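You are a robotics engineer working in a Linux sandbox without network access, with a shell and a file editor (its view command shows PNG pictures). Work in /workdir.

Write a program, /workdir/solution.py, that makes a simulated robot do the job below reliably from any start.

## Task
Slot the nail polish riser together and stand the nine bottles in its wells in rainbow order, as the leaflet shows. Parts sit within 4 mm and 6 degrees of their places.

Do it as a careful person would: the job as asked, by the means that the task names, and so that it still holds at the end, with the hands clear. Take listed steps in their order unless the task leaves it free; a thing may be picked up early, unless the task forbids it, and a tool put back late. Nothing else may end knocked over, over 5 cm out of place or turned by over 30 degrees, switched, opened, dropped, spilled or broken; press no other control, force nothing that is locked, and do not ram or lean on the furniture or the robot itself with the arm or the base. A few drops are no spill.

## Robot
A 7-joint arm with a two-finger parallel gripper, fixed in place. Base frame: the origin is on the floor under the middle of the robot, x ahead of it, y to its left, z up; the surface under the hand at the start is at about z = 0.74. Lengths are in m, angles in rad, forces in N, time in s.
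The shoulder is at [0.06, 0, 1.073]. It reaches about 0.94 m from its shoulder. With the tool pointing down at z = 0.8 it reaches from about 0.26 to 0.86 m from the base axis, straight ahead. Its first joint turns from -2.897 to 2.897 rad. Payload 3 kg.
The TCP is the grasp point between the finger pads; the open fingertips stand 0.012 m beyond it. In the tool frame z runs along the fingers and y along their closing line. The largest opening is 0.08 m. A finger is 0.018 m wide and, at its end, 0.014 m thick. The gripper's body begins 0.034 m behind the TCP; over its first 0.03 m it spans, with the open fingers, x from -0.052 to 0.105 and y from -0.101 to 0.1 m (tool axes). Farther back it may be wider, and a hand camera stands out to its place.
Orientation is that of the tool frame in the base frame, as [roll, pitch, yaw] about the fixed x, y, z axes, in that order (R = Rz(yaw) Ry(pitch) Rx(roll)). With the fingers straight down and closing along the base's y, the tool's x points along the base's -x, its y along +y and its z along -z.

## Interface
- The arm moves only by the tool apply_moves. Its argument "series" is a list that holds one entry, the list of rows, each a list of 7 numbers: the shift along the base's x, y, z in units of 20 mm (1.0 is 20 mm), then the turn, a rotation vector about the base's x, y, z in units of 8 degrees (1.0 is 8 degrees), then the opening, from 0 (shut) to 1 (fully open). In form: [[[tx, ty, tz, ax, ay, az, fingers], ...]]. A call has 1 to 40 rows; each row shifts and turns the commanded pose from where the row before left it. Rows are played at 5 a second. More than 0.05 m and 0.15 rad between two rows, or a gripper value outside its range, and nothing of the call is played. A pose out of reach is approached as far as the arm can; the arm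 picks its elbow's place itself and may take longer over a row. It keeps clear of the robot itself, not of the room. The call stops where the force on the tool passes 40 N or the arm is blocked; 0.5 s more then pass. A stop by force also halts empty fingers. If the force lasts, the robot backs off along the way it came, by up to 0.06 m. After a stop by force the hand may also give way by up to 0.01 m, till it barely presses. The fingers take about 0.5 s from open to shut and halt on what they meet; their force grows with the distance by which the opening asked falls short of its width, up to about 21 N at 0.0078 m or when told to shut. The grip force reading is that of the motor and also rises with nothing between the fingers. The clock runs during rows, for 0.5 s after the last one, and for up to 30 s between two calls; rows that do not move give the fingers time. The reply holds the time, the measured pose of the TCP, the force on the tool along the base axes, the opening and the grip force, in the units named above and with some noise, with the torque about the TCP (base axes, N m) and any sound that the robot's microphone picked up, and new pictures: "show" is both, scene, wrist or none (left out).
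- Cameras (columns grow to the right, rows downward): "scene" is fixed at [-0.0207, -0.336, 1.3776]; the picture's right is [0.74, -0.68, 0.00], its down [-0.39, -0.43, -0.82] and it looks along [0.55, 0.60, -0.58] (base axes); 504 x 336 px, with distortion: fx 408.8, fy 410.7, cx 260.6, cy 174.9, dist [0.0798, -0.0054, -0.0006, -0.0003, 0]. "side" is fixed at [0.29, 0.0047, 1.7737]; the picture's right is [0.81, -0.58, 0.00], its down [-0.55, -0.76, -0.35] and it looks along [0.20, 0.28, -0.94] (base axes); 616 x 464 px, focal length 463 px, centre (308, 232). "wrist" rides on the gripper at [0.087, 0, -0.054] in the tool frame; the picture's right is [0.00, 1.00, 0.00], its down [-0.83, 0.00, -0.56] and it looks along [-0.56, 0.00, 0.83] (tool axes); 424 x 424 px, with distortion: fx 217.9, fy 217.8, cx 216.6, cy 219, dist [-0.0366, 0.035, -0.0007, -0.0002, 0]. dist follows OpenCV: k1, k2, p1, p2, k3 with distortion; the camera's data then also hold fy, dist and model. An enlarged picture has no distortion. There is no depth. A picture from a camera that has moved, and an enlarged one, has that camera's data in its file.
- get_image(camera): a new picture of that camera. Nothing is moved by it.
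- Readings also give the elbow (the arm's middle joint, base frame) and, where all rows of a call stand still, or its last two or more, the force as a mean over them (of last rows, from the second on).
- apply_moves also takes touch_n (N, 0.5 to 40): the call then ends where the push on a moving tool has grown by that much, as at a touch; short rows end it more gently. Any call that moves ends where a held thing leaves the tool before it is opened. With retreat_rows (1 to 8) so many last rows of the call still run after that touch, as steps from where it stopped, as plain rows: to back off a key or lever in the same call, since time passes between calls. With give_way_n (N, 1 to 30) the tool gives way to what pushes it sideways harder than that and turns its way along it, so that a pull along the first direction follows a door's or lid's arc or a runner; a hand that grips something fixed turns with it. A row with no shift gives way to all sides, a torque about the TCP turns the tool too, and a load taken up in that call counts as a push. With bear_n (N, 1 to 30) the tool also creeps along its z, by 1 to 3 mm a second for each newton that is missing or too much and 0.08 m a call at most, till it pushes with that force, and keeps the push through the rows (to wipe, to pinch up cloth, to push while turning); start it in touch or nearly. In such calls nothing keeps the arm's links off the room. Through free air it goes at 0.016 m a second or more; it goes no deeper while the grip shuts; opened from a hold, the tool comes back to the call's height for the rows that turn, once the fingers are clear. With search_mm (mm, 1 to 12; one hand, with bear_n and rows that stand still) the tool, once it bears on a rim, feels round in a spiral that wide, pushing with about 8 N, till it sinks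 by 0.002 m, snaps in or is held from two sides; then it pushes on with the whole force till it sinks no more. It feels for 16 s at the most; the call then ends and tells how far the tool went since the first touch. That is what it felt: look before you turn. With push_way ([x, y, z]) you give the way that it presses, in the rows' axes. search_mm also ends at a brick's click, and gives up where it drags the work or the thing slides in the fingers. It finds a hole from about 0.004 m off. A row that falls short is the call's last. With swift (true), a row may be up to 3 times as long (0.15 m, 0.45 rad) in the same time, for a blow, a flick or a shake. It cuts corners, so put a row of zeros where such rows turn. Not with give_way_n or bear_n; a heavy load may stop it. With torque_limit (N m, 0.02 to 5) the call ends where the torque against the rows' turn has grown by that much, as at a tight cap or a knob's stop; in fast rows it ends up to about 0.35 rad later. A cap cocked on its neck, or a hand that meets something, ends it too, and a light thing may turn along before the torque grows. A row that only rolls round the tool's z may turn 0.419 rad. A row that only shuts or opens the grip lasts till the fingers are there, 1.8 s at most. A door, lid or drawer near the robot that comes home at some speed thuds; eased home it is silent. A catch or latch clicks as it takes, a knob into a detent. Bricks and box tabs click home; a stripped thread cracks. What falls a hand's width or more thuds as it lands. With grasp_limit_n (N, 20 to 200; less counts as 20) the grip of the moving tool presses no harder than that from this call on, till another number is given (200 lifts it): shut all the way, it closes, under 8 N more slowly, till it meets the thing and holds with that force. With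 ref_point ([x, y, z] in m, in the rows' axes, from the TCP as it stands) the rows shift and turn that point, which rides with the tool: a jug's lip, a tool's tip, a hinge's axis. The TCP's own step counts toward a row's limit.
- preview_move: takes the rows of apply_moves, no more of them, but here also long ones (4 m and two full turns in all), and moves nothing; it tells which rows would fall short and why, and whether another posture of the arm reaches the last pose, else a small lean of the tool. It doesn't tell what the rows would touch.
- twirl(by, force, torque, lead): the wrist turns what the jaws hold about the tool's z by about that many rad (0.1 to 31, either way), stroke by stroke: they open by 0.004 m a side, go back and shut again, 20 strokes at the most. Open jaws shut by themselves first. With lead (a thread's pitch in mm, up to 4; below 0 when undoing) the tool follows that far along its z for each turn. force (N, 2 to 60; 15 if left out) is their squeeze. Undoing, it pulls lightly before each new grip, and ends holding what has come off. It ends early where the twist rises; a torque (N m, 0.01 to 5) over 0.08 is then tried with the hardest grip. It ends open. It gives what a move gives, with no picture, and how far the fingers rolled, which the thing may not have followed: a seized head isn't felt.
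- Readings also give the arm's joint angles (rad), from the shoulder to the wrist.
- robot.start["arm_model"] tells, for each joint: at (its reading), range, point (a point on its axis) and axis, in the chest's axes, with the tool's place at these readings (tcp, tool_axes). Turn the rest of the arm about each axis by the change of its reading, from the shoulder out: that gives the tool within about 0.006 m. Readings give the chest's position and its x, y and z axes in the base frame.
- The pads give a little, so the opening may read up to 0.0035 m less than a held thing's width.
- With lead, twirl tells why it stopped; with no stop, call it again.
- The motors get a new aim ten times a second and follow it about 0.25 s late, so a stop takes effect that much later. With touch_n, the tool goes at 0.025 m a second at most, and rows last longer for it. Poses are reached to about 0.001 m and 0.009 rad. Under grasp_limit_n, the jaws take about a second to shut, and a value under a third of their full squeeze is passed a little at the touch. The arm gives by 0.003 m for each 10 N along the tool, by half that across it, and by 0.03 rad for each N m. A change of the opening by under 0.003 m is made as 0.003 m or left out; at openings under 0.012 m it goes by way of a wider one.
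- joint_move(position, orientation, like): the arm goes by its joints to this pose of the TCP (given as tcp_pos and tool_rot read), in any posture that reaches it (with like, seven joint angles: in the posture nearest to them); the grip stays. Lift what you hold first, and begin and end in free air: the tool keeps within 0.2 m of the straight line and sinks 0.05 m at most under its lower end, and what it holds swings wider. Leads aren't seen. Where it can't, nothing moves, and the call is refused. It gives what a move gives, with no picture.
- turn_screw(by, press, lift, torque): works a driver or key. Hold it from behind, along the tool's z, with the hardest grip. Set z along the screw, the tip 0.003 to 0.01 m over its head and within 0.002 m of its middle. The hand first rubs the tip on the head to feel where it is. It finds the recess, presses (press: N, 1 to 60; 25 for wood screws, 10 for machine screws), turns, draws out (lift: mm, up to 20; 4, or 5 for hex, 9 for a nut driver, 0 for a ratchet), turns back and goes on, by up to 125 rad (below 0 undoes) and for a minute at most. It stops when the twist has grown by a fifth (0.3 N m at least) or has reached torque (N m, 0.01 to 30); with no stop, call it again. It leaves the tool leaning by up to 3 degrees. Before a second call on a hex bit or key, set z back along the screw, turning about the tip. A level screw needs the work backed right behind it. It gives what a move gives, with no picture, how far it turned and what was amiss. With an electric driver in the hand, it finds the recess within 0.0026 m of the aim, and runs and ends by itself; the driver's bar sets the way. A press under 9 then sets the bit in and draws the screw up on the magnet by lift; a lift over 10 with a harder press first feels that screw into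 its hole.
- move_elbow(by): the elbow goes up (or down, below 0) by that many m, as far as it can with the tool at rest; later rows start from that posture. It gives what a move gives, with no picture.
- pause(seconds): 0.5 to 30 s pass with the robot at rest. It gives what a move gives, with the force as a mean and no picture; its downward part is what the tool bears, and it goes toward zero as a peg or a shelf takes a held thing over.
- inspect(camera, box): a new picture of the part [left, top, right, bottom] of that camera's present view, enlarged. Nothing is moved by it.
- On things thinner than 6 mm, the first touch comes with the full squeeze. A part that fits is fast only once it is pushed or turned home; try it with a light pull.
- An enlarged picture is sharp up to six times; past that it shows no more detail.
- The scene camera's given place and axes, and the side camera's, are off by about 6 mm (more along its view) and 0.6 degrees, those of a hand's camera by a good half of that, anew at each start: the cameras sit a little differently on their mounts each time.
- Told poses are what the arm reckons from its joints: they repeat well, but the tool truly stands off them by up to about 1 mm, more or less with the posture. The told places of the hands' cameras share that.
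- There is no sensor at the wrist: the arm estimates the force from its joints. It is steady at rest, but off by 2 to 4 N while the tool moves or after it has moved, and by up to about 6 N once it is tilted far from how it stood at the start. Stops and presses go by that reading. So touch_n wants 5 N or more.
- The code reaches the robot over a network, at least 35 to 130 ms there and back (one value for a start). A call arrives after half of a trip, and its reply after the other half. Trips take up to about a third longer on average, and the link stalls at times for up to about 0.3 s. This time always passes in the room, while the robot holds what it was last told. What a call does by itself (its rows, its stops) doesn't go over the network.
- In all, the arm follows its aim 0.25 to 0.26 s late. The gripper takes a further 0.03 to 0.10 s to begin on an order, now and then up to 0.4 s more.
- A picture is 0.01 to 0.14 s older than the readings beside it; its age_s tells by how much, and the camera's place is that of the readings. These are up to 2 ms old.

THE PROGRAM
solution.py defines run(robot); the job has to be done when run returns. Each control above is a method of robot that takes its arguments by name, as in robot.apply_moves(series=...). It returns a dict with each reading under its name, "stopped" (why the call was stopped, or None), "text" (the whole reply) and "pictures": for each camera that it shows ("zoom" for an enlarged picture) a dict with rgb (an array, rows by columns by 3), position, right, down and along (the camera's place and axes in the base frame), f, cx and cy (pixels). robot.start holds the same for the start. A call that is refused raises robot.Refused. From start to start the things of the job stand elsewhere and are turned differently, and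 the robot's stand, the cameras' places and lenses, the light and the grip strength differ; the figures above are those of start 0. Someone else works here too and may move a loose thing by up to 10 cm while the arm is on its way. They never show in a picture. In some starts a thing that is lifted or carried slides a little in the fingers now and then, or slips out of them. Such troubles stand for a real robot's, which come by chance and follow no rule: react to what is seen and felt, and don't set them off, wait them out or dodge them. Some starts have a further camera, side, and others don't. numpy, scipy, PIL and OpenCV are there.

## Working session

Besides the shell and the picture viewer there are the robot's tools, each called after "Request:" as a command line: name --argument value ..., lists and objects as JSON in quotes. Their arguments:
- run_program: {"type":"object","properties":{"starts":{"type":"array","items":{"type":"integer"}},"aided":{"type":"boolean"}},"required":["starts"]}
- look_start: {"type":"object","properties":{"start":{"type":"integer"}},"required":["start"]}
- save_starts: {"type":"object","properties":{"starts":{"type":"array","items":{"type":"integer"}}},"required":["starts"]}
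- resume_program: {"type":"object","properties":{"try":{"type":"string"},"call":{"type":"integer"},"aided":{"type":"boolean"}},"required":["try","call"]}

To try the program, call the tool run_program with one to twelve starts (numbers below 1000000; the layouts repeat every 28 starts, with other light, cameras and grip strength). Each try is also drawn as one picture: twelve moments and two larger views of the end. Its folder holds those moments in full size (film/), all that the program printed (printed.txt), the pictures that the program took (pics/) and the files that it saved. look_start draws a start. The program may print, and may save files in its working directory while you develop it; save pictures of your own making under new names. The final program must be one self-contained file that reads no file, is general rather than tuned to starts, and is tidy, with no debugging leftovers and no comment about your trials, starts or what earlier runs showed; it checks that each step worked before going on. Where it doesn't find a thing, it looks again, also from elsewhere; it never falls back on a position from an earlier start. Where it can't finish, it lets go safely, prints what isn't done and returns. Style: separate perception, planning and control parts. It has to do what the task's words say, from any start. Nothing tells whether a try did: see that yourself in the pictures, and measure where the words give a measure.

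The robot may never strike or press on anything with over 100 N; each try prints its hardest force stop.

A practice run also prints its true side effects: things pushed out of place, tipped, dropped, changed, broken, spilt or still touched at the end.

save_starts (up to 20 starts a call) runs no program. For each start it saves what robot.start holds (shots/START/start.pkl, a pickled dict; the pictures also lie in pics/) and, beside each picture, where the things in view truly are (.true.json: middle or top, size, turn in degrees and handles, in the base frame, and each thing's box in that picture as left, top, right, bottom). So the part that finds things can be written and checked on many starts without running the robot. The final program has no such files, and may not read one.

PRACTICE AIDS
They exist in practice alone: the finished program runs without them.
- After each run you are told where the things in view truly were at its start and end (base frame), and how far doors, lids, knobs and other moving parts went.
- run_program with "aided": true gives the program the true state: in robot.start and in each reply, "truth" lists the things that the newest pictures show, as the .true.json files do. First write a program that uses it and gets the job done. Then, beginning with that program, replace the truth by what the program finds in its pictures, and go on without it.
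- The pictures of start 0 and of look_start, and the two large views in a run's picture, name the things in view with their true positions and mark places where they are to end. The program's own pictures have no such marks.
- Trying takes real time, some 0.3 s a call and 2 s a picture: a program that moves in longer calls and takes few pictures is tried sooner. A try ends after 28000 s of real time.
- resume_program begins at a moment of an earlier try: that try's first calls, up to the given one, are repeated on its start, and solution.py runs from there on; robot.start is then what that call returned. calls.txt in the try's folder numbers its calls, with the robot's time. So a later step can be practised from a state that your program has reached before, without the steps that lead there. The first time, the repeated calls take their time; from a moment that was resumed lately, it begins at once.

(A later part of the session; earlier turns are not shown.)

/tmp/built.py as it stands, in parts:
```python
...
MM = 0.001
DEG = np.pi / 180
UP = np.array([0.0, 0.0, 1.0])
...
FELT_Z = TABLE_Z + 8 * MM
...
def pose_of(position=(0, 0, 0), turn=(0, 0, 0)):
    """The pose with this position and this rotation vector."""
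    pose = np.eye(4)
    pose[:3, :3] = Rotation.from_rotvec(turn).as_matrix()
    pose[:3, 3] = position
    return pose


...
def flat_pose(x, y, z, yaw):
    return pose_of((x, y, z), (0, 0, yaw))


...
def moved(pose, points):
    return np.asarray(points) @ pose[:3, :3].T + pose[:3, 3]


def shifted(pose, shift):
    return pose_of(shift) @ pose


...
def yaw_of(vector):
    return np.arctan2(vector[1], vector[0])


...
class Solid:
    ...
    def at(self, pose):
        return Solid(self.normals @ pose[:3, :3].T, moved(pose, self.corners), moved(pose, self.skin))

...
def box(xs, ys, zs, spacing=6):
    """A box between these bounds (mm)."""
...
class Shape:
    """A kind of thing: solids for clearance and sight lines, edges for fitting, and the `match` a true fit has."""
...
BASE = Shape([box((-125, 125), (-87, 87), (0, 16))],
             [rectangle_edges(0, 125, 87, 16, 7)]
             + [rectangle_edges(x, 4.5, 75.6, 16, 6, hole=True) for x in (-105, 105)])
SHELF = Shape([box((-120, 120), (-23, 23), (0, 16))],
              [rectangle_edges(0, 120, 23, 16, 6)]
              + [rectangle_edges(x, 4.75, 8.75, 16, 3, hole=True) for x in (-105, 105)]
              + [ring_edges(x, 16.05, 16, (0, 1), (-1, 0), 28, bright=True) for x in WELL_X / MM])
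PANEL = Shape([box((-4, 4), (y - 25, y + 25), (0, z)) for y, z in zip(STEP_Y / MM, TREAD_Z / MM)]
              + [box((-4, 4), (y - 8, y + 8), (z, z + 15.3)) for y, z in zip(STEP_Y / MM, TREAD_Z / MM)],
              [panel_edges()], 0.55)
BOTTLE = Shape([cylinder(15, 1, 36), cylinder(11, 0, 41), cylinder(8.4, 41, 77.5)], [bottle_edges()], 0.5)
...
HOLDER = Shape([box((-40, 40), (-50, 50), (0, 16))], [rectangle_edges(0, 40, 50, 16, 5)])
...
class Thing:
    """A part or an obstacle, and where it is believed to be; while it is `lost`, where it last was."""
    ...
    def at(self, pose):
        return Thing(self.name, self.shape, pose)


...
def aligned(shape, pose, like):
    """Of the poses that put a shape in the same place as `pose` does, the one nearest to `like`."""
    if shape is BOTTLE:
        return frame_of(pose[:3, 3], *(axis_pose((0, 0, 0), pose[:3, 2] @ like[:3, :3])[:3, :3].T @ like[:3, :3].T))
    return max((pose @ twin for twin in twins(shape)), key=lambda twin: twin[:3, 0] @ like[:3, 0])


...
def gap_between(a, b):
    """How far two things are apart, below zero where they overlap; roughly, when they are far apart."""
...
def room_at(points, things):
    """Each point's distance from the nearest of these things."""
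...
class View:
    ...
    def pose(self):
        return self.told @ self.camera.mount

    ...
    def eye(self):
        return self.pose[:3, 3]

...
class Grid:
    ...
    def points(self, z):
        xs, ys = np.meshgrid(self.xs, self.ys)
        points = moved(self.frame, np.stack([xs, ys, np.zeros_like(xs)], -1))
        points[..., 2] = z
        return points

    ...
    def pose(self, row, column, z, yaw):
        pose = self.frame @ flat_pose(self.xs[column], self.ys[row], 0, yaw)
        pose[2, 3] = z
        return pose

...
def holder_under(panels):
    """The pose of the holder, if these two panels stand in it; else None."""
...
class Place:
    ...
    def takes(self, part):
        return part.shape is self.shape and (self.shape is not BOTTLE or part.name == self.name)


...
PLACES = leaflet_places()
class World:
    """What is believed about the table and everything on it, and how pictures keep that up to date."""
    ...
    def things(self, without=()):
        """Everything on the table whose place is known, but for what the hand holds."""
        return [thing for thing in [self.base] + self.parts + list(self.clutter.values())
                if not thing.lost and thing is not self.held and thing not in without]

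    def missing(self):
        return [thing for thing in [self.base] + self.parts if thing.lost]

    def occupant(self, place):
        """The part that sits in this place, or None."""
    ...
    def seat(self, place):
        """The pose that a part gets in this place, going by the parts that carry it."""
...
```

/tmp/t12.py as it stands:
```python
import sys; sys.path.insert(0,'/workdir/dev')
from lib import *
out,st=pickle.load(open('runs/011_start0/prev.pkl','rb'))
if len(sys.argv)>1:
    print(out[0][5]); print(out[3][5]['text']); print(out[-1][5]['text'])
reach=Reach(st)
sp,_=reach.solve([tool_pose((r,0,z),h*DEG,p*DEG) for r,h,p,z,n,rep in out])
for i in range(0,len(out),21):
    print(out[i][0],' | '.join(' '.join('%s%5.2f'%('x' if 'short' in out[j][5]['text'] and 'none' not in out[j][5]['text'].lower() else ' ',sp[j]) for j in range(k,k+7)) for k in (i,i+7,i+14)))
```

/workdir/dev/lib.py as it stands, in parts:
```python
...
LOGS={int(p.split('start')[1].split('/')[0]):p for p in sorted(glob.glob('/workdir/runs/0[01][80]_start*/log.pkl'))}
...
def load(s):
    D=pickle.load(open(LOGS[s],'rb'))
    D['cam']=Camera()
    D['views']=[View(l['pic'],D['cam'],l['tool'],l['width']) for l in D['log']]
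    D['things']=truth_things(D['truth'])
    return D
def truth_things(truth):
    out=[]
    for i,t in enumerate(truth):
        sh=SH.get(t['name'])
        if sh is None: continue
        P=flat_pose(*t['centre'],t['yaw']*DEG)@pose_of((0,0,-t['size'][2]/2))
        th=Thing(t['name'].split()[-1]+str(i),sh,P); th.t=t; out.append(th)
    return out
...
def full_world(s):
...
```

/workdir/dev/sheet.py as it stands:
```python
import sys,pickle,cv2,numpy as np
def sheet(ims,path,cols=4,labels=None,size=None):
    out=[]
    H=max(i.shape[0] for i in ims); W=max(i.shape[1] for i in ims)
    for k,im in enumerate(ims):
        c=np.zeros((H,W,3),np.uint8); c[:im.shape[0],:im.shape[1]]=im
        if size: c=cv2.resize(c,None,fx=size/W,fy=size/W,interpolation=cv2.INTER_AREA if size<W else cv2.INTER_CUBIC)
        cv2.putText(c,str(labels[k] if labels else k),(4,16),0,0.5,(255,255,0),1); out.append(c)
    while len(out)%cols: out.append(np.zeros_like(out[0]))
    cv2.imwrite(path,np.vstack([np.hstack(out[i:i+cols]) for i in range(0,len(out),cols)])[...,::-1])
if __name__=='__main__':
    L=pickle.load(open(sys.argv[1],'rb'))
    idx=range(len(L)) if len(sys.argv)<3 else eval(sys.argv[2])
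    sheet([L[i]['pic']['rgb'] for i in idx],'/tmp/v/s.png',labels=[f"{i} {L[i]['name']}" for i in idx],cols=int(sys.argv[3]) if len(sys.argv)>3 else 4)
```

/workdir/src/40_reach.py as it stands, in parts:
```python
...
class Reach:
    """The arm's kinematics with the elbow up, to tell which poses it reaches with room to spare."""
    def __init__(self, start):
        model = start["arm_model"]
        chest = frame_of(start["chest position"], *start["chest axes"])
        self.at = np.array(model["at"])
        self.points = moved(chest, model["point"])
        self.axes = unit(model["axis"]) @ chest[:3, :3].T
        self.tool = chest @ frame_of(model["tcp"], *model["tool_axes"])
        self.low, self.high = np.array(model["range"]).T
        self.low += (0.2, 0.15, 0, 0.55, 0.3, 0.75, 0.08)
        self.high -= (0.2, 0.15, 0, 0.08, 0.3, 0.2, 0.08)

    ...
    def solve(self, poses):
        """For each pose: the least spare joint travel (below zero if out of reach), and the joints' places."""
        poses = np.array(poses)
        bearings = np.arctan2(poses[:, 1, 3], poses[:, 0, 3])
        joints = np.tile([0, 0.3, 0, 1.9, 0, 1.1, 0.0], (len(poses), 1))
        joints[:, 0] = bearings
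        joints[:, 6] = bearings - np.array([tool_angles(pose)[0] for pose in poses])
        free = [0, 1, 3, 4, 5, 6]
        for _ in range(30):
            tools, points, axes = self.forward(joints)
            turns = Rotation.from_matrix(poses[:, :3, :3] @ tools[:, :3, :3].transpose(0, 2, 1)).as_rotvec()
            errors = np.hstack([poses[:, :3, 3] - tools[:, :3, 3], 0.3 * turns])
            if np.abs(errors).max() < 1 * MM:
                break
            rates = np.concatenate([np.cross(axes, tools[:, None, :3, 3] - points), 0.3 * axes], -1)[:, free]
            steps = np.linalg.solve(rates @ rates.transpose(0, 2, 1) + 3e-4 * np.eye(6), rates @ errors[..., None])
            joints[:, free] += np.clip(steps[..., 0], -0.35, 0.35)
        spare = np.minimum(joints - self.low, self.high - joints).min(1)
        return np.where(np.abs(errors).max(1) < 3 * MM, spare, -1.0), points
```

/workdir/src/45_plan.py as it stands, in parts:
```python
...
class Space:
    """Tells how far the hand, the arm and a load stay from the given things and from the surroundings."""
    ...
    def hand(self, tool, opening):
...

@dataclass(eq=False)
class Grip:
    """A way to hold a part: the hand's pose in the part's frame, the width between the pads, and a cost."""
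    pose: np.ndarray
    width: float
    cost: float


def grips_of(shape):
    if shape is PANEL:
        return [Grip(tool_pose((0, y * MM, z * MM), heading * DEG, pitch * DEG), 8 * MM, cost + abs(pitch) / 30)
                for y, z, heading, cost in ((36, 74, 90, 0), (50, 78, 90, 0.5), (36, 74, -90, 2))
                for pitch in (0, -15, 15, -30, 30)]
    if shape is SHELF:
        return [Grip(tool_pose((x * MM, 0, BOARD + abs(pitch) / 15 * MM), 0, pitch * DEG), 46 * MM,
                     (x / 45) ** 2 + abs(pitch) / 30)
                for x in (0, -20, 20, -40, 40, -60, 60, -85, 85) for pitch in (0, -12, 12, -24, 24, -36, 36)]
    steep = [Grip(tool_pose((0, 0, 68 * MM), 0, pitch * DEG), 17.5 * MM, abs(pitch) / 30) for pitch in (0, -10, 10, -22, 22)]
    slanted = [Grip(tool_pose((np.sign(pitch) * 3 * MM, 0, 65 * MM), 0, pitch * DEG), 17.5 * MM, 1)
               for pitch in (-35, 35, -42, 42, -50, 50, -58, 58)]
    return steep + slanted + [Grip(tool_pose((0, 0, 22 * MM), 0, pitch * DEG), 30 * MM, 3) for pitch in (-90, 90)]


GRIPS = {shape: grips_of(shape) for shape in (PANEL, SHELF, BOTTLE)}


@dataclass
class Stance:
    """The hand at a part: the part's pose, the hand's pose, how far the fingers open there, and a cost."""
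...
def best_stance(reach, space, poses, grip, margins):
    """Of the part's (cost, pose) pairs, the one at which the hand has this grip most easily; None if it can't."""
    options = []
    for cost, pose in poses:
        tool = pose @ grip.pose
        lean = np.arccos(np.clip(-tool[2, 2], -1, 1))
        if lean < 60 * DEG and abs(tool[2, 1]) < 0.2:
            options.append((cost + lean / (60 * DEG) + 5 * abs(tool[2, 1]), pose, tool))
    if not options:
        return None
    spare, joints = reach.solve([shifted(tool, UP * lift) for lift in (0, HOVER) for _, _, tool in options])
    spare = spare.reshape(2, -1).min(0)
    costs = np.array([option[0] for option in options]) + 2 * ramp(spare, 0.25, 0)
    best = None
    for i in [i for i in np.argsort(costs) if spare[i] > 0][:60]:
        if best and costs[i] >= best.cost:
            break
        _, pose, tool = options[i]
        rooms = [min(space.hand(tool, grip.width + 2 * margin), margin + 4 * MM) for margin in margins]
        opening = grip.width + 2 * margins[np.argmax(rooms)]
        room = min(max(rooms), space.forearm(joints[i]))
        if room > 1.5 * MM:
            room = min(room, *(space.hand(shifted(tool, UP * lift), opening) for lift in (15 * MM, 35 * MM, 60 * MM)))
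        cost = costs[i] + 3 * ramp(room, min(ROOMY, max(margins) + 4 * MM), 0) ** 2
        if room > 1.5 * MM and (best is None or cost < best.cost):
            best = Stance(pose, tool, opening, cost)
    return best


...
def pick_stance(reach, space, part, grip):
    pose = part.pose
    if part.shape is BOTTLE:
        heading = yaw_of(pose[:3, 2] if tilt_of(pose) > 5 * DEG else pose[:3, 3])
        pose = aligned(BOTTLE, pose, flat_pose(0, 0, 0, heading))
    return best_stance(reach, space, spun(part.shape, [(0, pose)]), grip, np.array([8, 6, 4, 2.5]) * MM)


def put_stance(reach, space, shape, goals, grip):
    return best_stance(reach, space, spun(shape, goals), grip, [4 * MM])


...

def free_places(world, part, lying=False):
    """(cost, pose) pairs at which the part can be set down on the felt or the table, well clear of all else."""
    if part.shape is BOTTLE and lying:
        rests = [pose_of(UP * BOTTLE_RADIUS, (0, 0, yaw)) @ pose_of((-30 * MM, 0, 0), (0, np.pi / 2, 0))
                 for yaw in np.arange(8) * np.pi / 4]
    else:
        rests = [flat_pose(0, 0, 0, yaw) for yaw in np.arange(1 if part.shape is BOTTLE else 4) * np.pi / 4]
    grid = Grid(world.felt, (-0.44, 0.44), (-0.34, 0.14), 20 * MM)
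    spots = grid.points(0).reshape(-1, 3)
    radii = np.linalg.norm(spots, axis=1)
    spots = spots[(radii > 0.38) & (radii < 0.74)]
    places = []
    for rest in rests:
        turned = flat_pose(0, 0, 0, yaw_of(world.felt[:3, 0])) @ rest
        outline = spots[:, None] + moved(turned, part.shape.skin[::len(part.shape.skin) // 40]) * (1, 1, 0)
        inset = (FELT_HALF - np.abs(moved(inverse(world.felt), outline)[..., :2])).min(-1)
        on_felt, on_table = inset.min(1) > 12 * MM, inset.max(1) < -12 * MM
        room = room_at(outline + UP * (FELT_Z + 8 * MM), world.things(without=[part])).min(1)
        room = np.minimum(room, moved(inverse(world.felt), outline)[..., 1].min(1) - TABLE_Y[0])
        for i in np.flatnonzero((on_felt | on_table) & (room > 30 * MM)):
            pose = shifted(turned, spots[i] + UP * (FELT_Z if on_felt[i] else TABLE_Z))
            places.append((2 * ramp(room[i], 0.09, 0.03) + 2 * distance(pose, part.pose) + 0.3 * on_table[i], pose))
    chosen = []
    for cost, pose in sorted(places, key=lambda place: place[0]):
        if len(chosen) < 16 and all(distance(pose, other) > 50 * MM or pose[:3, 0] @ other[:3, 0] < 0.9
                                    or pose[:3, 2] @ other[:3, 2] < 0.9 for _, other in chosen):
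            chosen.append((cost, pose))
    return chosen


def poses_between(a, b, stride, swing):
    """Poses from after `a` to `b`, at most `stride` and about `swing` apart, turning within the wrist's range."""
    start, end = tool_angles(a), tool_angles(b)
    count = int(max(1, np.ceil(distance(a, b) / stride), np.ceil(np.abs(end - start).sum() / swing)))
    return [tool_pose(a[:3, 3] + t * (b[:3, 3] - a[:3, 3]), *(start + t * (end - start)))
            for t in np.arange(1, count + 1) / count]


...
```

```bash
cd /workdir && python - <<'E'
s=open('src/40_reach.py').read()
s=s.replace("self.low += (0.2, 0.15, 0, 0.55, 0.3, 0.75, 0.08)","self.low += (0.2, 0.15, 0.3, 0.55, 0.3, 0.15, 0.08)")
s=s.replace("self.high -= (0.2, 0.15, 0, 0.08, 0.3, 0.2, 0.08)","self.high -= (0.2, 0.15, 0.3, 0.08, 0.3, 0.2, 0.08)")
s=s.replace('''        free = [0, 1, 3, 4, 5, 6]
''','''        damping = np.diag([3e-4, 3e-4, 6e-3, 3e-4, 6e-4, 3e-4, 3e-4])
''')
s=s.replace("0.3 * axes], -1)[:, free]","0.3 * axes], -1)")
s=s.replace("+ 3e-4 * np.eye(6), rates","+ damping, rates").replace("joints[:, free] +=","joints +=")
s=s.replace('''        return np.where(np.abs(errors)''','''        spare = np.minimum(spare, 4 * (np.linalg.norm(points[:, 4, :2], axis=1) - 0.25))    # wrist from the body
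        return np.where(np.abs(errors)''')
open('src/40_reach.py','w').write(s)
s=open('src/45_plan.py').read()
s=s.replace("if lean < 60 * DEG and","if lean < 68 * DEG and").replace("(-35, 35, -42, 42, -50, 50, -58, 58)]","(-35, 35, -42, 42, -50, 50, -58, 58, -66, 66)]")
a=s.index('@dataclass\nclass Move'); b=s.index('def free_places')
s=s[:a]+'''@dataclass
class Move:
    """A part's way, in one grip, from where it is to its place or else to a free spot."""
    part: Thing
    grip: Grip
    pick: Stance
    put: Stance
    cost: float
    place: Place = None


def plan_move(reach, part, goals, space, shunned=()):
    """The easiest move of the part to one of the (cost, pose) goals, or None. A `shunned` grip costs more."""
    lifted = [space.load(part.at(shifted(part.pose, UP * lift))) for lift in (0, 10 * MM, 25 * MM, 50 * MM)]
    if min(lifted) < min(lifted[0], 0) - 2.5 * MM:
        return None
    best = None
    costs = {grip: grip.cost + shunned.count((part.name, grip)) for grip in GRIPS[part.shape]}
    for grip, cost in sorted(costs.items(), key=lambda entry: entry[1]):
        limit = best.cost if best else np.inf
        pick = pick_stance(reach, space, part, grip) if cost < limit else None
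        put = put_stance(reach, space, part.shape, goals, grip) if pick and cost + pick.cost < limit else None
        if put and cost + pick.cost + put.cost < limit:
            best = Move(part, grip, pick, put, cost + pick.cost + put.cost)
    return best


'''+s[b:]
s=s.replace('''def free_places(world, part, lying=False):
    """(cost, pose) pairs at which the part can be set down on the felt or the table, well clear of all else."""''','''def free_spots(world, part, lying=False, away_from=None):
    """(cost, pose) pairs at which the part can be set down on the felt or the table, well clear of all else."""''')
s=s.replace('''    spots = spots[(radii > 0.38) & (radii < 0.74)]
''','''    spots = spots[(radii > 0.38) & (radii < 0.74)]
    if away_from is not None:
        spots = spots[np.linalg.norm((spots - away_from.middle)[:, :2], axis=1) > 0.17]
''')
s=s.replace("    radii = np.linalg.norm(spots, axis=1)\n","    radii = np.linalg.norm(spots[:, :2], axis=1)\n")
s=s.replace('''        room = np.minimum(room, moved(''','''        room = np.minimum(room, room_at(outline + UP * (FELT_Z + 8 * MM), [world.base]).min(1) - 35 * MM)
        room = np.minimum(room, moved(''')
a=s.index('def poses_between')
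s=s[:a]+'''class Planner:
    """Chooses what to move next, from what the world model holds."""

    def __init__(self, reach, world):
        self.reach, self.world = reach, world
        self.shunned = []

    def space(self, *without):
        return Space(self.world, self.world.things(without=without))

    def open_places(self):
        """The empty places of the leaflet's first step that isn't done."""
        for step in (PLACES[:2], PLACES[2:3], PLACES[3:4], PLACES[4:5], PLACES[5:8], PLACES[8:11], PLACES[11:]):
            if places := [place for place in step if not self.world.occupant(place)]:
                return places
        return []

    def next_move(self):
        """The next move of the job, a move that makes it possible, or None."""
        tasks = [(part, place) for place in self.open_places() for part in self.world.loose() if place.takes(part)]
        move = self.out_of_the_way() if len(self.world.riser()) == 1 else None
        if move is None:
            moves = [self.into_place(part, place, self.space(part)) for part, place in tasks]
            move = min(filter(None, moves), key=lambda move: move.cost, default=None)
        for part, place in tasks:
            move = move or self.regrip(part, place, self.space(part)) or self.unblock(part, place)
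        return move

    def into_place(self, part, place, space):
        move = plan_move(self.reach, part, [(0, self.world.seat(place))], space, self.shunned)
        if move:
            move.place = place
        return move

    def set_aside(self, part, space, away_from=None):
        return plan_move(self.reach, part, free_spots(self.world, part, away_from=away_from), space, self.shunned)

    def regrip(self, part, place, space):
        """A move to a free spot from which the part can go on; a bottle may have to be laid another way first."""
        onward = self.space(part)
        spots = [spot for spot in free_spots(self.world, part) if self.into_place(part.at(spot[1]), place, onward)]
        move = plan_move(self.reach, part, spots, space, self.shunned)
        if move is None and part.shape is BOTTLE:
            turned = [spot for spot in free_spots(self.world, part, lying=True)
                      if plan_move(self.reach, part.at(spot[1]), spots[:4], onward)]
            move = plan_move(self.reach, part, turned, space, self.shunned)
        return move

    def unblock(self, part, place):
        """A move that takes away a loose part which keeps the hand from this one."""
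        loose = [other for other in self.world.loose() if other is not part]
        bare = self.space(part, *loose)
        wish = self.into_place(part, place, bare) or self.regrip(part, place, bare)
        if wish is None:
            return None

        def room(other):
            space = Space(self.world, [other])
            return min(space.hand(wish.pick.tool, wish.pick.opening), space.hand(wish.put.tool, wish.put.opening),
                       space.load(part.at(shifted(part.pose, UP * 20 * MM))), space.load(part.at(wish.put.part)))

        for other in sorted(loose, key=room):
            move = self.set_aside(other, self.space(other), part) if room(other) < 40 * MM else None
            if move:
                return move
        return None

    def out_of_the_way(self):
        """A move for a part that would be hard to get at once the riser stands beside it, or None."""
        world = self.world
        for part in world.loose():
            if part.shape is PANEL or gap_between(part, world.base) > 0.1:
                continue
            before = PLACES[:4] if part.shape is SHELF else [place for place in PLACES if place.name != part.name]
            riser = [world.base] + [Thing(place.name, place.shape, world.base.pose @ place.pose) for place in before]
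            space = Space(world, riser)
            stances = ((grip, pick_stance(self.reach, space, part, grip)) for grip in GRIPS[part.shape])
            if not any(stance and grip.cost + stance.cost < 3 for grip, stance in stances):
                move = self.set_aside(part, self.space(part))
                if move:
                    return move
        return None


'''+s[a:]
open('src/45_plan.py','w').write(s)
E
python /tmp/t12.py | cut -c1-150
cat > /tmp/t13.py <<'E'
import sys; sys.path.insert(0,'/workdir/dev')
from lib import *
import json
def layout(s):
    seen=[]
    for d in glob.glob('shots/*'):
        if int(d.split('/')[1])%28!=s: continue
        for f in glob.glob(d+'/pics/*.true.json'):
            for t in json.load(open(f))['things']:
                if not any(t['name']==u['name'] and np.linalg.norm(np.subtract(t['centre'],u['centre']))<.01 for u in seen): seen.append(t)
    return seen
def make(s):
    T=truth_things(layout(s)); st=pickle.load(open(f'shots/{s}/start.pkl','rb'))
    P=[t for t in T if t.shape is PANEL]
    if s in LOGS or len(P)<2: 
        if s in LOGS: return full_world(s)[1:]
        return None,None
    ps=[t.pose for t in P]; H=holder_under(ps); felt=H@pose_of((-.385,.083,-.008))
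    W=World(felt); W.clutter['holder']=Thing('holder',HOLDER,H); W.clutter['cloth']=Thing('cloth',Shape([box((-700,-455),(-150,70),(0,70),12)]),felt)
    b=[t for t in T if t.shape is BASE][0]; W.base.pose=aligned(BASE,b.pose,flat_pose(0,0,0,yaw_of(b.pose[:3,3])-np.pi/2)); W.base.lost=False
    rng=np.random.default_rng(s)
    for sh in (PANEL,SHELF,BOTTLE):
        c=[t for t in T if t.shape is sh]; rng.shuffle(c)
        for p,t in zip([p for p in W.parts if p.shape is sh],c):
            p.pose,p.lost=t.pose,False
            if sh is BOTTLE and t.t['tilt']>80: p.pose=pose_of(t.t['centre'])@flat_pose(0,0,0,t.t['yaw']*DEG)@pose_of(turn=(np.pi/2,0,0))@pose_of((0,0,-.039))
    return W,Reach(st)
if __name__=='__main__':
  for s in map(int,sys.argv[1:]):
    W,reach=make(s)
    if W is None: print(s,'no data'); continue
    pl=Planner(reach,W); out=[]; t0=time.time()
    for k in range(24):
        if not pl.open_places(): break
        m=pl.next_move()
        if m is None: out.append('STUCK '+str([p.name for p in pl.open_places()])); break
        m.part.pose=m.put.part; q=Rotation.from_matrix(m.grip.pose[:3,:3]); a=np.arctan2(m.grip.pose[0,2]+m.grip.pose[1,2],-m.grip.pose[2,2])/DEG
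        if m.cost>2 or not m.place: out.append('%s%s %.1f(p%.0f x%.0f o%.0f %.1f/%.1f)'%('' if m.place else 'PARK ',m.part.name,m.cost,a,m.grip.pose[0,3]/MM,(m.pick.opening-m.grip.width)/MM,m.pick.cost,m.put.cost))
    print(s,'%.0fs'%(time.time()-t0),[p.name for p in W.missing()] or '',' '.join(out),flush=True)
E
(python /tmp/t13.py $(seq 0 2 27) > /tmp/a.txt 2>&1 &  python /tmp/t13.py $(seq 1 2 27) > /tmp/b.txt 2>&1; wait); sleep 20; cat /tmp/a.txt /tmp/b.txt | sort -n | cut -c1-420
```

```text
0.32 x-0.11 x-0.68   0.13 x-1.33   0.38 x-1.52   0.64 | x-0.11   0.08   0.08   0.16   0.16   0.30   0.30 | x-0.11   0.13 x-0.68   0.38 x-1.33   0.43 x
0.38   0.05 x-0.45   0.31 x-1.09   0.57 x-1.55   0.85 |   0.05   0.22   0.22   0.30   0.30   0.44   0.44 |   0.05   0.31 x-0.45   0.43 x-1.09   0.43 x
0.44   0.22  -0.27   0.51 x-0.89   0.78 x-1.36   0.78 |   0.22   0.37   0.36   0.45   0.45   0.59   0.59 |   0.22   0.43  -0.27   0.43 x-0.89   0.43 x
0.52   0.47  -0.08   0.78  -0.65   0.84 x-1.13   0.59 |   0.47   0.58   0.58   0.68   0.68   0.75   0.81 |   0.43   0.43  -0.08   0.43  -0.65   0.43 x
0.65   0.89   0.20   0.75  -0.33   0.46 x-0.79 x-1.00 |   0.89   0.89   0.89   0.81   0.81   0.67   0.67 |   0.43   0.43   0.20   0.43  -0.33 x-1.00 x
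0.8   0.55   0.54 x-1.00   0.02 x-1.00 x-0.41 x-1.00 |   0.55   0.50   0.50   0.39   0.39   0.11   0.11 |   0.43 x-1.00   0.43 x-1.00   0.02 x-1.00 x-
0.88 x-1.00   0.42 x-1.00   0.25 x-1.00 x-0.17 x-1.00 | x-1.00 x-1.00 x-1.00 x-1.00 x-1.00 x-1.00 x-1.00 | x-1.00 x-1.00   0.42 x-1.00   0.25 x-1.00 x
0.94 x-1.00 x-1.00 x-1.00   0.12 x-1.00 x-0.19 x-1.00 | x-1.00 x-1.00 x-1.00 x-1.00 x-1.00 x-1.00 x-1.00 | x-1.00 x-1.00 x-1.00 x-1.00   0.12 x-1.00 x
0 19s  pink 2.2(p-22 x0 o16 0.4/1.1)
1 19s  
2 23s  
3 13s  shelf 2 2.4(p24 x-40 o16 0.4/0.4)
4 60s  shelf 2 2.5(p24 x-40 o16 0.5/0.4) PARK teal 0.9(p0 x0 o16 0.0/0.9) PARK yellow 4.1(p90 x0 o16 0.1/1.0) yellow 2.8(p42 x-3 o16 0.8/1.0)
5 14s  purple 2.4(p-35 x3 o16 0.6/0.8)
6 18s  PARK shelf 2 8.3(p12 x-85 o16 1.1/3.2)
7 17s  
8 29s  PARK pink 2.1(p-10 x0 o16 0.9/0.8) blue 4.9(p66 x-3 o5 1.9/1.9)
9 12s  shelf 3 2.3(p12 x-20 o16 1.5/0.2)
10 17s  purple 2.1(p0 x0 o16 0.8/1.4)
11 14s  STUCK ['top shelf']
12 15s  shelf 2 3.0(p-36 x20 o16 1.0/0.6)
13 14s  PARK shelf 1 5.5(p-36 x20 o16 1.0/3.1)
14 19s  PARK shelf 2 4.6(p0 x-60 o12 1.7/1.1) blue 2.9(p50 x-3 o16 0.8/1.1)
15 21s  purple 2.1(p22 x0 o16 0.9/0.5)
16 20s  blue 2.0(p-22 x0 o16 0.8/0.5)
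17 12s  pink 4.2(p-66 x3 o16 1.9/1.3)
18 14s  PARK shelf 2 5.8(p-36 x40 o16 1.4/2.4)
19 16s  PARK shelf 1 6.5(p-36 x40 o5 2.0/2.5)
20 14s  shelf 3 3.3(p-24 x40 o16 1.3/0.4)
21 13s  
22 44s  red 2.2(p-22 x0 o16 1.1/0.4) PARK purple 4.1(p90 x0 o16 0.4/0.7) purple 3.5(p-66 x3 o16 1.0/1.5)
23 13s  PARK shelf 1 7.3(p-36 x60 o5 1.9/2.4)
24 29s  panel 2 2.2(p0 x0 o16 0.2/2.0) purple 2.7(p-35 x3 o16 0.6/1.1)
25 14s  purple 2.1(p-22 x0 o16 0.6/0.8)
26 13s  
27 12s  
```

```bash
cd /workdir; ls; wc -l src/*.py dev/*.py; cat src/10_geometry.py
```

```text
dev
pics
runs
shots
solution.py
src
start0
  351 src/10_geometry.py
  116 src/20_views.py
  186 src/25_fit.py
  215 src/30_find.py
  175 src/35_world.py
   53 src/40_reach.py
  306 src/45_plan.py
   64 src/60_control.py
   43 dev/collect.py
   33 dev/explore_lib.py
   51 dev/fit0.py
   50 dev/lib.py
   16 dev/prev.py
   14 dev/sheet.py
 1673 total
"""Slots the nail polish riser together and stands the bottles in it in rainbow order.

The file has five parts: geometry (poses and shapes), perception (pictures to poses),
planning (reach, clearance, grips, free places), control (the arm) and the job itself.
Lengths are in metres, angles in radians, and poses are 4 x 4 matrices in the base frame.
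"""
import itertools
from dataclasses import dataclass, field
from functools import lru_cache

import cv2
import numpy as np
from scipy.ndimage import gaussian_filter1d
from scipy.optimize import least_squares, linear_sum_assignment
from scipy.spatial.transform import Rotation

# ======================================================================================
# Geometry
# ======================================================================================

MM = 0.001
DEG = np.pi / 180
UP = np.array([0.0, 0.0, 1.0])

TABLE_Z = 0.74
FELT_Z = TABLE_Z + 8 * MM
FELT_HALF = np.array([450, 175]) * MM
TABLE_X, TABLE_Y = (-0.7, 0.5), (-0.4, 0.19)    # the open table top, from the felt's middle
BOARD = 16 * MM                     # thickness of the base and of a shelf
SLOT_X = 105 * MM                   # slots and mortises lie this far from the middle
SLOT_DEPTH = 10 * MM
WELL_DEPTH = 10 * MM
WELL_X = np.array([-60, 0, 60]) * MM
STEP_Y = np.array([-50, 0, 50]) * MM
TREAD_Z = np.array([24, 54, 84]) * MM
TAB_HEIGHT = 16 * MM
BOTTLE_HEIGHT = 78 * MM
BOTTLE_RADIUS = 15 * MM
HOLDER_FLOOR = 5 * MM

# The leaflet's rows from the top step down, each from left to right as seen from the front.
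RAINBOW = (("red", "orange", "yellow"), ("green", "teal", "blue"), ("purple", "pink", "black"))
COLOURS = sum(RAINBOW, ())


def pose_of(position=(0, 0, 0), turn=(0, 0, 0)):
    """The pose with this position and this rotation vector."""
    pose = np.eye(4)
    pose[:3, :3] = Rotation.from_rotvec(turn).as_matrix()
    pose[:3, 3] = position
    return pose


def frame_of(position, x, y, z):
    """The pose with this position and, as nearly as can be, these axes."""
    u, _, vt = np.linalg.svd(np.column_stack([x, y, z]))
    pose = pose_of(position)
    pose[:3, :3] = u @ vt
    return pose


def flat_pose(x, y, z, yaw):
    return pose_of((x, y, z), (0, 0, yaw))


def inverse(pose):
    result = np.eye(4)
    result[:3, :3] = pose[:3, :3].T
    result[:3, 3] = -pose[:3, :3].T @ pose[:3, 3]
    return result


def moved(pose, points):
    return np.asarray(points) @ pose[:3, :3].T + pose[:3, 3]


def shifted(pose, shift):
    return pose_of(shift) @ pose


def turn_of(rotation):
    return Rotation.from_matrix(rotation[:3, :3]).as_rotvec()


def yaw_of(vector):
    return np.arctan2(vector[1], vector[0])


def tilt_of(pose):
    return np.arccos(np.clip(pose[2, 2], -1, 1))


def wrapped(angle, middle=0.0):
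    return (angle - middle + np.pi) % (2 * np.pi) - np.pi + middle


def unit(vectors):
    vectors = np.asarray(vectors, float)
    return vectors / np.maximum(np.linalg.norm(vectors, axis=-1, keepdims=True), 1e-12)


def distance(a, b):
    """How far apart the origins of two poses are."""
    return np.linalg.norm(a[:3, 3] - b[:3, 3])


def axis_pose(foot, axis):
    """A pose at `foot` whose z runs along `axis`."""
    hinge = np.cross(UP, axis)
    return pose_of(foot, unit(hinge) * np.arctan2(np.linalg.norm(hinge), axis[2]))


def tool_pose(position, heading, pitch=0.0, roll=0.0):
    """A pose of the hand, fingers down. Its camera looks toward `heading`; `pitch` leans it that way."""
    pose = pose_of(position)
    pose[:3, :3] = Rotation.from_euler("xyz", [roll, pitch, heading]).as_matrix() @ np.diag([-1.0, 1.0, -1.0])
    return pose


def tool_angles(pose):
    """Heading, pitch and roll of a pose of the hand; the heading is unwrapped to suit the wrist's range."""
    roll, pitch, heading = Rotation.from_matrix(pose[:3, :3] @ np.diag([-1.0, 1.0, -1.0])).as_euler("xyz")
    return np.array([wrapped(heading, yaw_of(pose[:3, 3]) + 45 * DEG), pitch, roll])


class Solid:
    """A convex body given by its faces, with its corners and with points spread over its skin."""

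    def __init__(self, normals, corners, skin):
        self.normals, self.corners, self.skin = normals, corners, skin
        self.offsets = (corners @ normals.T).max(0)

    def at(self, pose):
        return Solid(self.normals @ pose[:3, :3].T, moved(pose, self.corners), moved(pose, self.skin))

    def gap(self, points):
        """Each point's distance from the body (a little less near corners), negative inside it."""
        return (points @ self.normals.T - self.offsets).max(-1)

    def blocks(self, eye, points, margin):
        """Which lines of sight from `eye` to `points` cross the body grown by `margin`."""
        room = self.offsets + margin - self.normals @ eye
        rate = (points - eye) @ self.normals.T
        reach = room / np.where(np.abs(rate) < 1e-12, 1e-12, rate)
        enter = np.where(rate < -1e-12, reach, 0.0).max(1)
        leave = np.where(rate >= -1e-12, reach, 1.0).min(1)
        return np.maximum(enter, 0.0) < np.minimum(leave, 1.0)


def box(xs, ys, zs, spacing=6):
    """A box between these bounds (mm)."""
    ticks = [np.linspace(a, b, int(np.ceil(abs(b - a) / spacing)) + 1) for a, b in (xs, ys, zs)]
    grid = np.stack(np.meshgrid(*ticks, indexing="ij"), -1)
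    on_skin = np.ones(grid.shape[:3], bool)
    on_skin[1:-1, 1:-1, 1:-1] = False
    corners = np.array(list(itertools.product(xs, ys, zs))) * MM
    return Solid(np.vstack([np.eye(3), -np.eye(3)]), corners, grid[on_skin] * MM)


def spokes(count):
    angles = np.arange(count) * 2 * np.pi / count
    return np.column_stack([np.cos(angles), np.sin(angles), np.zeros(count)])


def cylinder(radius, bottom, top):
    """An upright cylinder (mm)."""
    heights = np.linspace(bottom, top, int((top - bottom) / 6) + 2)
    rings = [(spokes(16) * radius + UP * z) * MM for z in heights]
    skin = np.vstack(rings + [[UP * bottom * MM, UP * top * MM]])
    return Solid(np.vstack([spokes(16), UP, -UP]), np.vstack([rings[0], rings[-1]]), skin)


# An edge sample is a row of: point, tangent, the normals of the two faces that meet there, and two flags.
POINT, TANGENT, FACE, FLANK, CREASE, BRIGHT = slice(0, 3), slice(3, 6), slice(6, 9), slice(9, 12), 12, 13


def edge_samples(points, tangents, face, flank, crease=True, bright=False):
    """`crease`: the edge shows also where both faces are seen. `bright`: the face is lighter than the flank."""
    rows = np.zeros((len(points), 14))
    rows[:, POINT] = np.asarray(points) * MM
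    rows[:, TANGENT], rows[:, FACE], rows[:, FLANK] = unit(tangents), unit(face), unit(flank)
    rows[:, CREASE], rows[:, BRIGHT] = crease, bright
    return rows


def line_edge(a, b, face, flank, spacing, **flags):
    a, b = np.array(a, float), np.array(b, float)
    length = np.linalg.norm(b - a)
    inset = min(2.0, 0.25 * length) / length
    steps = np.linspace(inset, 1 - inset, max(3, int(length / spacing)))
    return edge_samples(a + np.outer(steps, b - a), b - a, face, flank, **flags)


def rectangle_edges(x, half_x, half_y, z, spacing, hole=False):
    """The rim of a level rectangle (mm), or of a rectangular hole, which is dark inside."""
    corners = [(x + i * half_x, j * half_y, z) for i, j in ((-1, -1), (1, -1), (1, 1), (-1, 1))]
    rows = []
    for a, b in zip(corners, corners[1:] + corners[:1]):
        outward = np.cross(np.subtract(b, a), UP)
        rows.append(line_edge(a, b, UP, -outward if hole else outward, spacing, bright=hole))
    return np.vstack(rows)


def ring_edges(x, radius, z, face, flank, count, **flags):
    """A level circle (mm); `face` and `flank` are normals given as (outward, upward)."""
    out = spokes(count)
    return edge_samples(out * radius + (x, 0, z), np.cross(UP, out),
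                        out * face[0] + UP * face[1], out * flank[0] + UP * flank[1], **flags)


def panel_edges():
    outline = [(75, 0), (-75, 0)]
    for y, z in zip(STEP_Y / MM, TREAD_Z / MM):
        outline += [(y - 25, z), (y - 8, z), (y - 8, z + 15.3), (y + 8, z + 15.3), (y + 8, z), (y + 25, z)]
    outline = np.array([(0, y, z) for y, z in outline], float)
    across = np.array([4.0, 0, 0])
    normals = unit(np.cross(across, np.roll(outline, -1, 0) - outline))
    rows = []
    for i, (a, b) in enumerate(zip(outline, np.roll(outline, -1, 0))):
        rows += [line_edge(a + s * across, b + s * across, normals[i], s * across, 5) for s in (-1, 1)]
        rows.append(line_edge(a - across, a + across, normals[i], normals[i - 1], 2))
    return np.vstack(rows)


def bottle_edges():
    profile = np.array([(0, 0), (13.5, 0), (15, 1.5), (15, 35), (13.6, 39), (10.5, 42), (7, 43.5),
                        (7, 45), (9.2, 45), (8.4, 77), (7.6, 78), (0, 78)])
    steps = np.diff(profile, axis=0)
    normals = np.column_stack([steps[:, 1], -steps[:, 0]])
    rows = [ring_edges(0, *profile[i], normals[i], normals[i - 1], 40, crease=False) for i in (1, 2, 3, 4, 5, 9, 10)]
    rows.append(ring_edges(0, *profile[8], normals[8], normals[7], 28))
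    rows.append(ring_edges(0, 6.5, 78, (0, 1), (-0.1, 1), 28, bright=True))
    facets = spokes(96)
    for i in (2, 8):
        for before, out, after in zip(facets[0::2], facets[1::2], np.roll(facets, -2, 0)[0::2]):
            a, b = (out * r + UP * z for r, z in profile[i:i + 2])
            sides = [side * normals[i, 0] + UP * normals[i, 1] for side in (before, after)]
            rows.append(line_edge(a, b, *sides, 3, crease=False))
    return np.vstack(rows)


class Shape:
    """A kind of thing: solids for clearance and sight lines, edges for fitting, and the `match` a true fit has."""

    def __init__(self, solids, edges=(), match=0.7):
        self.solids, self.match = solids, match
        self.edges = np.vstack(edges) if len(edges) else None
        self.corners = np.vstack([solid.corners for solid in solids])
        self.skin = np.vstack([solid.skin for solid in solids])
        self.middle = (self.corners.min(0) + self.corners.max(0)) / 2
        self.radius = np.linalg.norm(self.corners - self.middle, axis=1).max()


# Every part's origin is the middle of its underside. A panel's steps rise toward its +y.
BASE = Shape([box((-125, 125), (-87, 87), (0, 16))],
             [rectangle_edges(0, 125, 87, 16, 7)]
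             + [rectangle_edges(x, 4.5, 75.6, 16, 6, hole=True) for x in (-105, 105)])
SHELF = Shape([box((-120, 120), (-23, 23), (0, 16))],
              [rectangle_edges(0, 120, 23, 16, 6)]
              + [rectangle_edges(x, 4.75, 8.75, 16, 3, hole=True) for x in (-105, 105)]
              + [ring_edges(x, 16.05, 16, (0, 1), (-1, 0), 28, bright=True) for x in WELL_X / MM])
PANEL = Shape([box((-4, 4), (y - 25, y + 25), (0, z)) for y, z in zip(STEP_Y / MM, TREAD_Z / MM)]
              + [box((-4, 4), (y - 8, y + 8), (z, z + 15.3)) for y, z in zip(STEP_Y / MM, TREAD_Z / MM)],
              [panel_edges()], 0.55)
BOTTLE = Shape([cylinder(15, 1, 36), cylinder(11, 0, 41), cylinder(8.4, 41, 77.5)], [bottle_edges()], 0.5)
CAP, CAP_DOT = cylinder(9, 45, 78), cylinder(6.5, 77, 78)
BODY_POINTS = np.vstack([spokes(6) * 10 + UP * z for z in (9, 20, 31)]) * MM
CAP_POINTS = np.vstack([spokes(4) * 4 + UP * z for z in (51, 60, 69)]) * MM
HOLDER = Shape([box((-40, 40), (-50, 50), (0, 16))], [rectangle_edges(0, 40, 50, 16, 5)])
FELT = Shape([box((-450, 450), (-175, 175), (0, 8), 100)], [rectangle_edges(0, 450, 175, 8, 15)])


@lru_cache(maxsize=None)
def hand_solids(opening_mm):
    """The fingers at this opening, then the hand's body, its camera and the wrist, in the tool frame."""
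    inner = opening_mm / 2
    fingers = [box(xs, sorted((side * inner, side * (inner + thickness))), zs, 50)
               for side in (-1, 1)
               for xs, thickness, zs in (((-9, 9), 14.5, (-8, 12)), ((-10, 10), 21, (-19, -8)),
                                         ((-11, 11), 28, (-36, -19)))]
    return fingers + [box((-22, 22), (-101, 101), (-55, -34), 50), box((-33, 33), (-104, 104), (-135, -55), 50),
                      box((-53, -22), (-30, 30), (-135, -44), 50), box((66, 106), (-20, 20), (-80, -34), 50),
                      box((22, 90), (-12, 12), (-135, -55), 50), box((-62, 62), (-62, 62), (-290, -135), 50)]


@dataclass(eq=False)
class Thing:
    """A part or an obstacle, and where it is believed to be; while it is `lost`, where it last was."""
    name: str
    shape: Shape
    pose: np.ndarray
    lost: bool = False

    @property
    def middle(self):
        return moved(self.pose, self.shape.middle)

    def at(self, pose):
        return Thing(self.name, self.shape, pose)


def joined(name, things):
    """The things as one rigid thing, in the frame of the first."""
    solids, edges = [], []
    for thing in things:
        pose = inverse(things[0].pose) @ thing.pose
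        solids += [solid.at(pose) for solid in thing.shape.solids]
        rows = thing.shape.edges.copy()
        rows[:, POINT] = moved(pose, rows[:, POINT])
        for direction in (TANGENT, FACE, FLANK):
            rows[:, direction] = rows[:, direction] @ pose[:3, :3].T
        edges.append(rows)
    return Thing(name, Shape(solids, edges, 0.5), things[0].pose)


def twins(shape):
    """The turns about its own z that leave a shape as it was (a selection, for a bottle)."""
    count = {BOTTLE: 24, PANEL: 1}.get(shape, 2)
    return [flat_pose(0, 0, 0, 2 * np.pi * i / count) for i in range(count)]


def aligned(shape, pose, like):
    """Of the poses that put a shape in the same place as `pose` does, the one nearest to `like`."""
    if shape is BOTTLE:
        return frame_of(pose[:3, 3], *(axis_pose((0, 0, 0), pose[:3, 2] @ like[:3, :3])[:3, :3].T @ like[:3, :3].T))
    return max((pose @ twin for twin in twins(shape)), key=lambda twin: twin[:3, 0] @ like[:3, 0])


def mismatch(shape, a, b):
    """How far the shape's middle lies apart at two poses, and by what angle it is turned."""
    a = aligned(shape, a, b)
    return np.linalg.norm(moved(a, shape.middle) - moved(b, shape.middle)), np.linalg.norm(turn_of(inverse(a) @ b))


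def gap_between(a, b):
    """How far two things are apart, below zero where they overlap; roughly, when they are far apart."""
    gap = np.linalg.norm(a.middle - b.middle) - a.shape.radius - b.shape.radius
    if gap > 30 * MM:
        return gap
    return min(solid.gap(moved(inverse(one.pose) @ other.pose, other.shape.skin)).min()
               for one, other in ((a, b), (b, a)) for solid in one.shape.solids)


def room_at(points, things):
    """Each point's distance from the nearest of these things."""
    room = np.full(np.shape(points)[:-1], np.inf)
    for thing in things:
        local = moved(inverse(thing.pose), points)
        for solid in thing.shape.solids:
            room = np.minimum(room, solid.gap(local))
    return room
```

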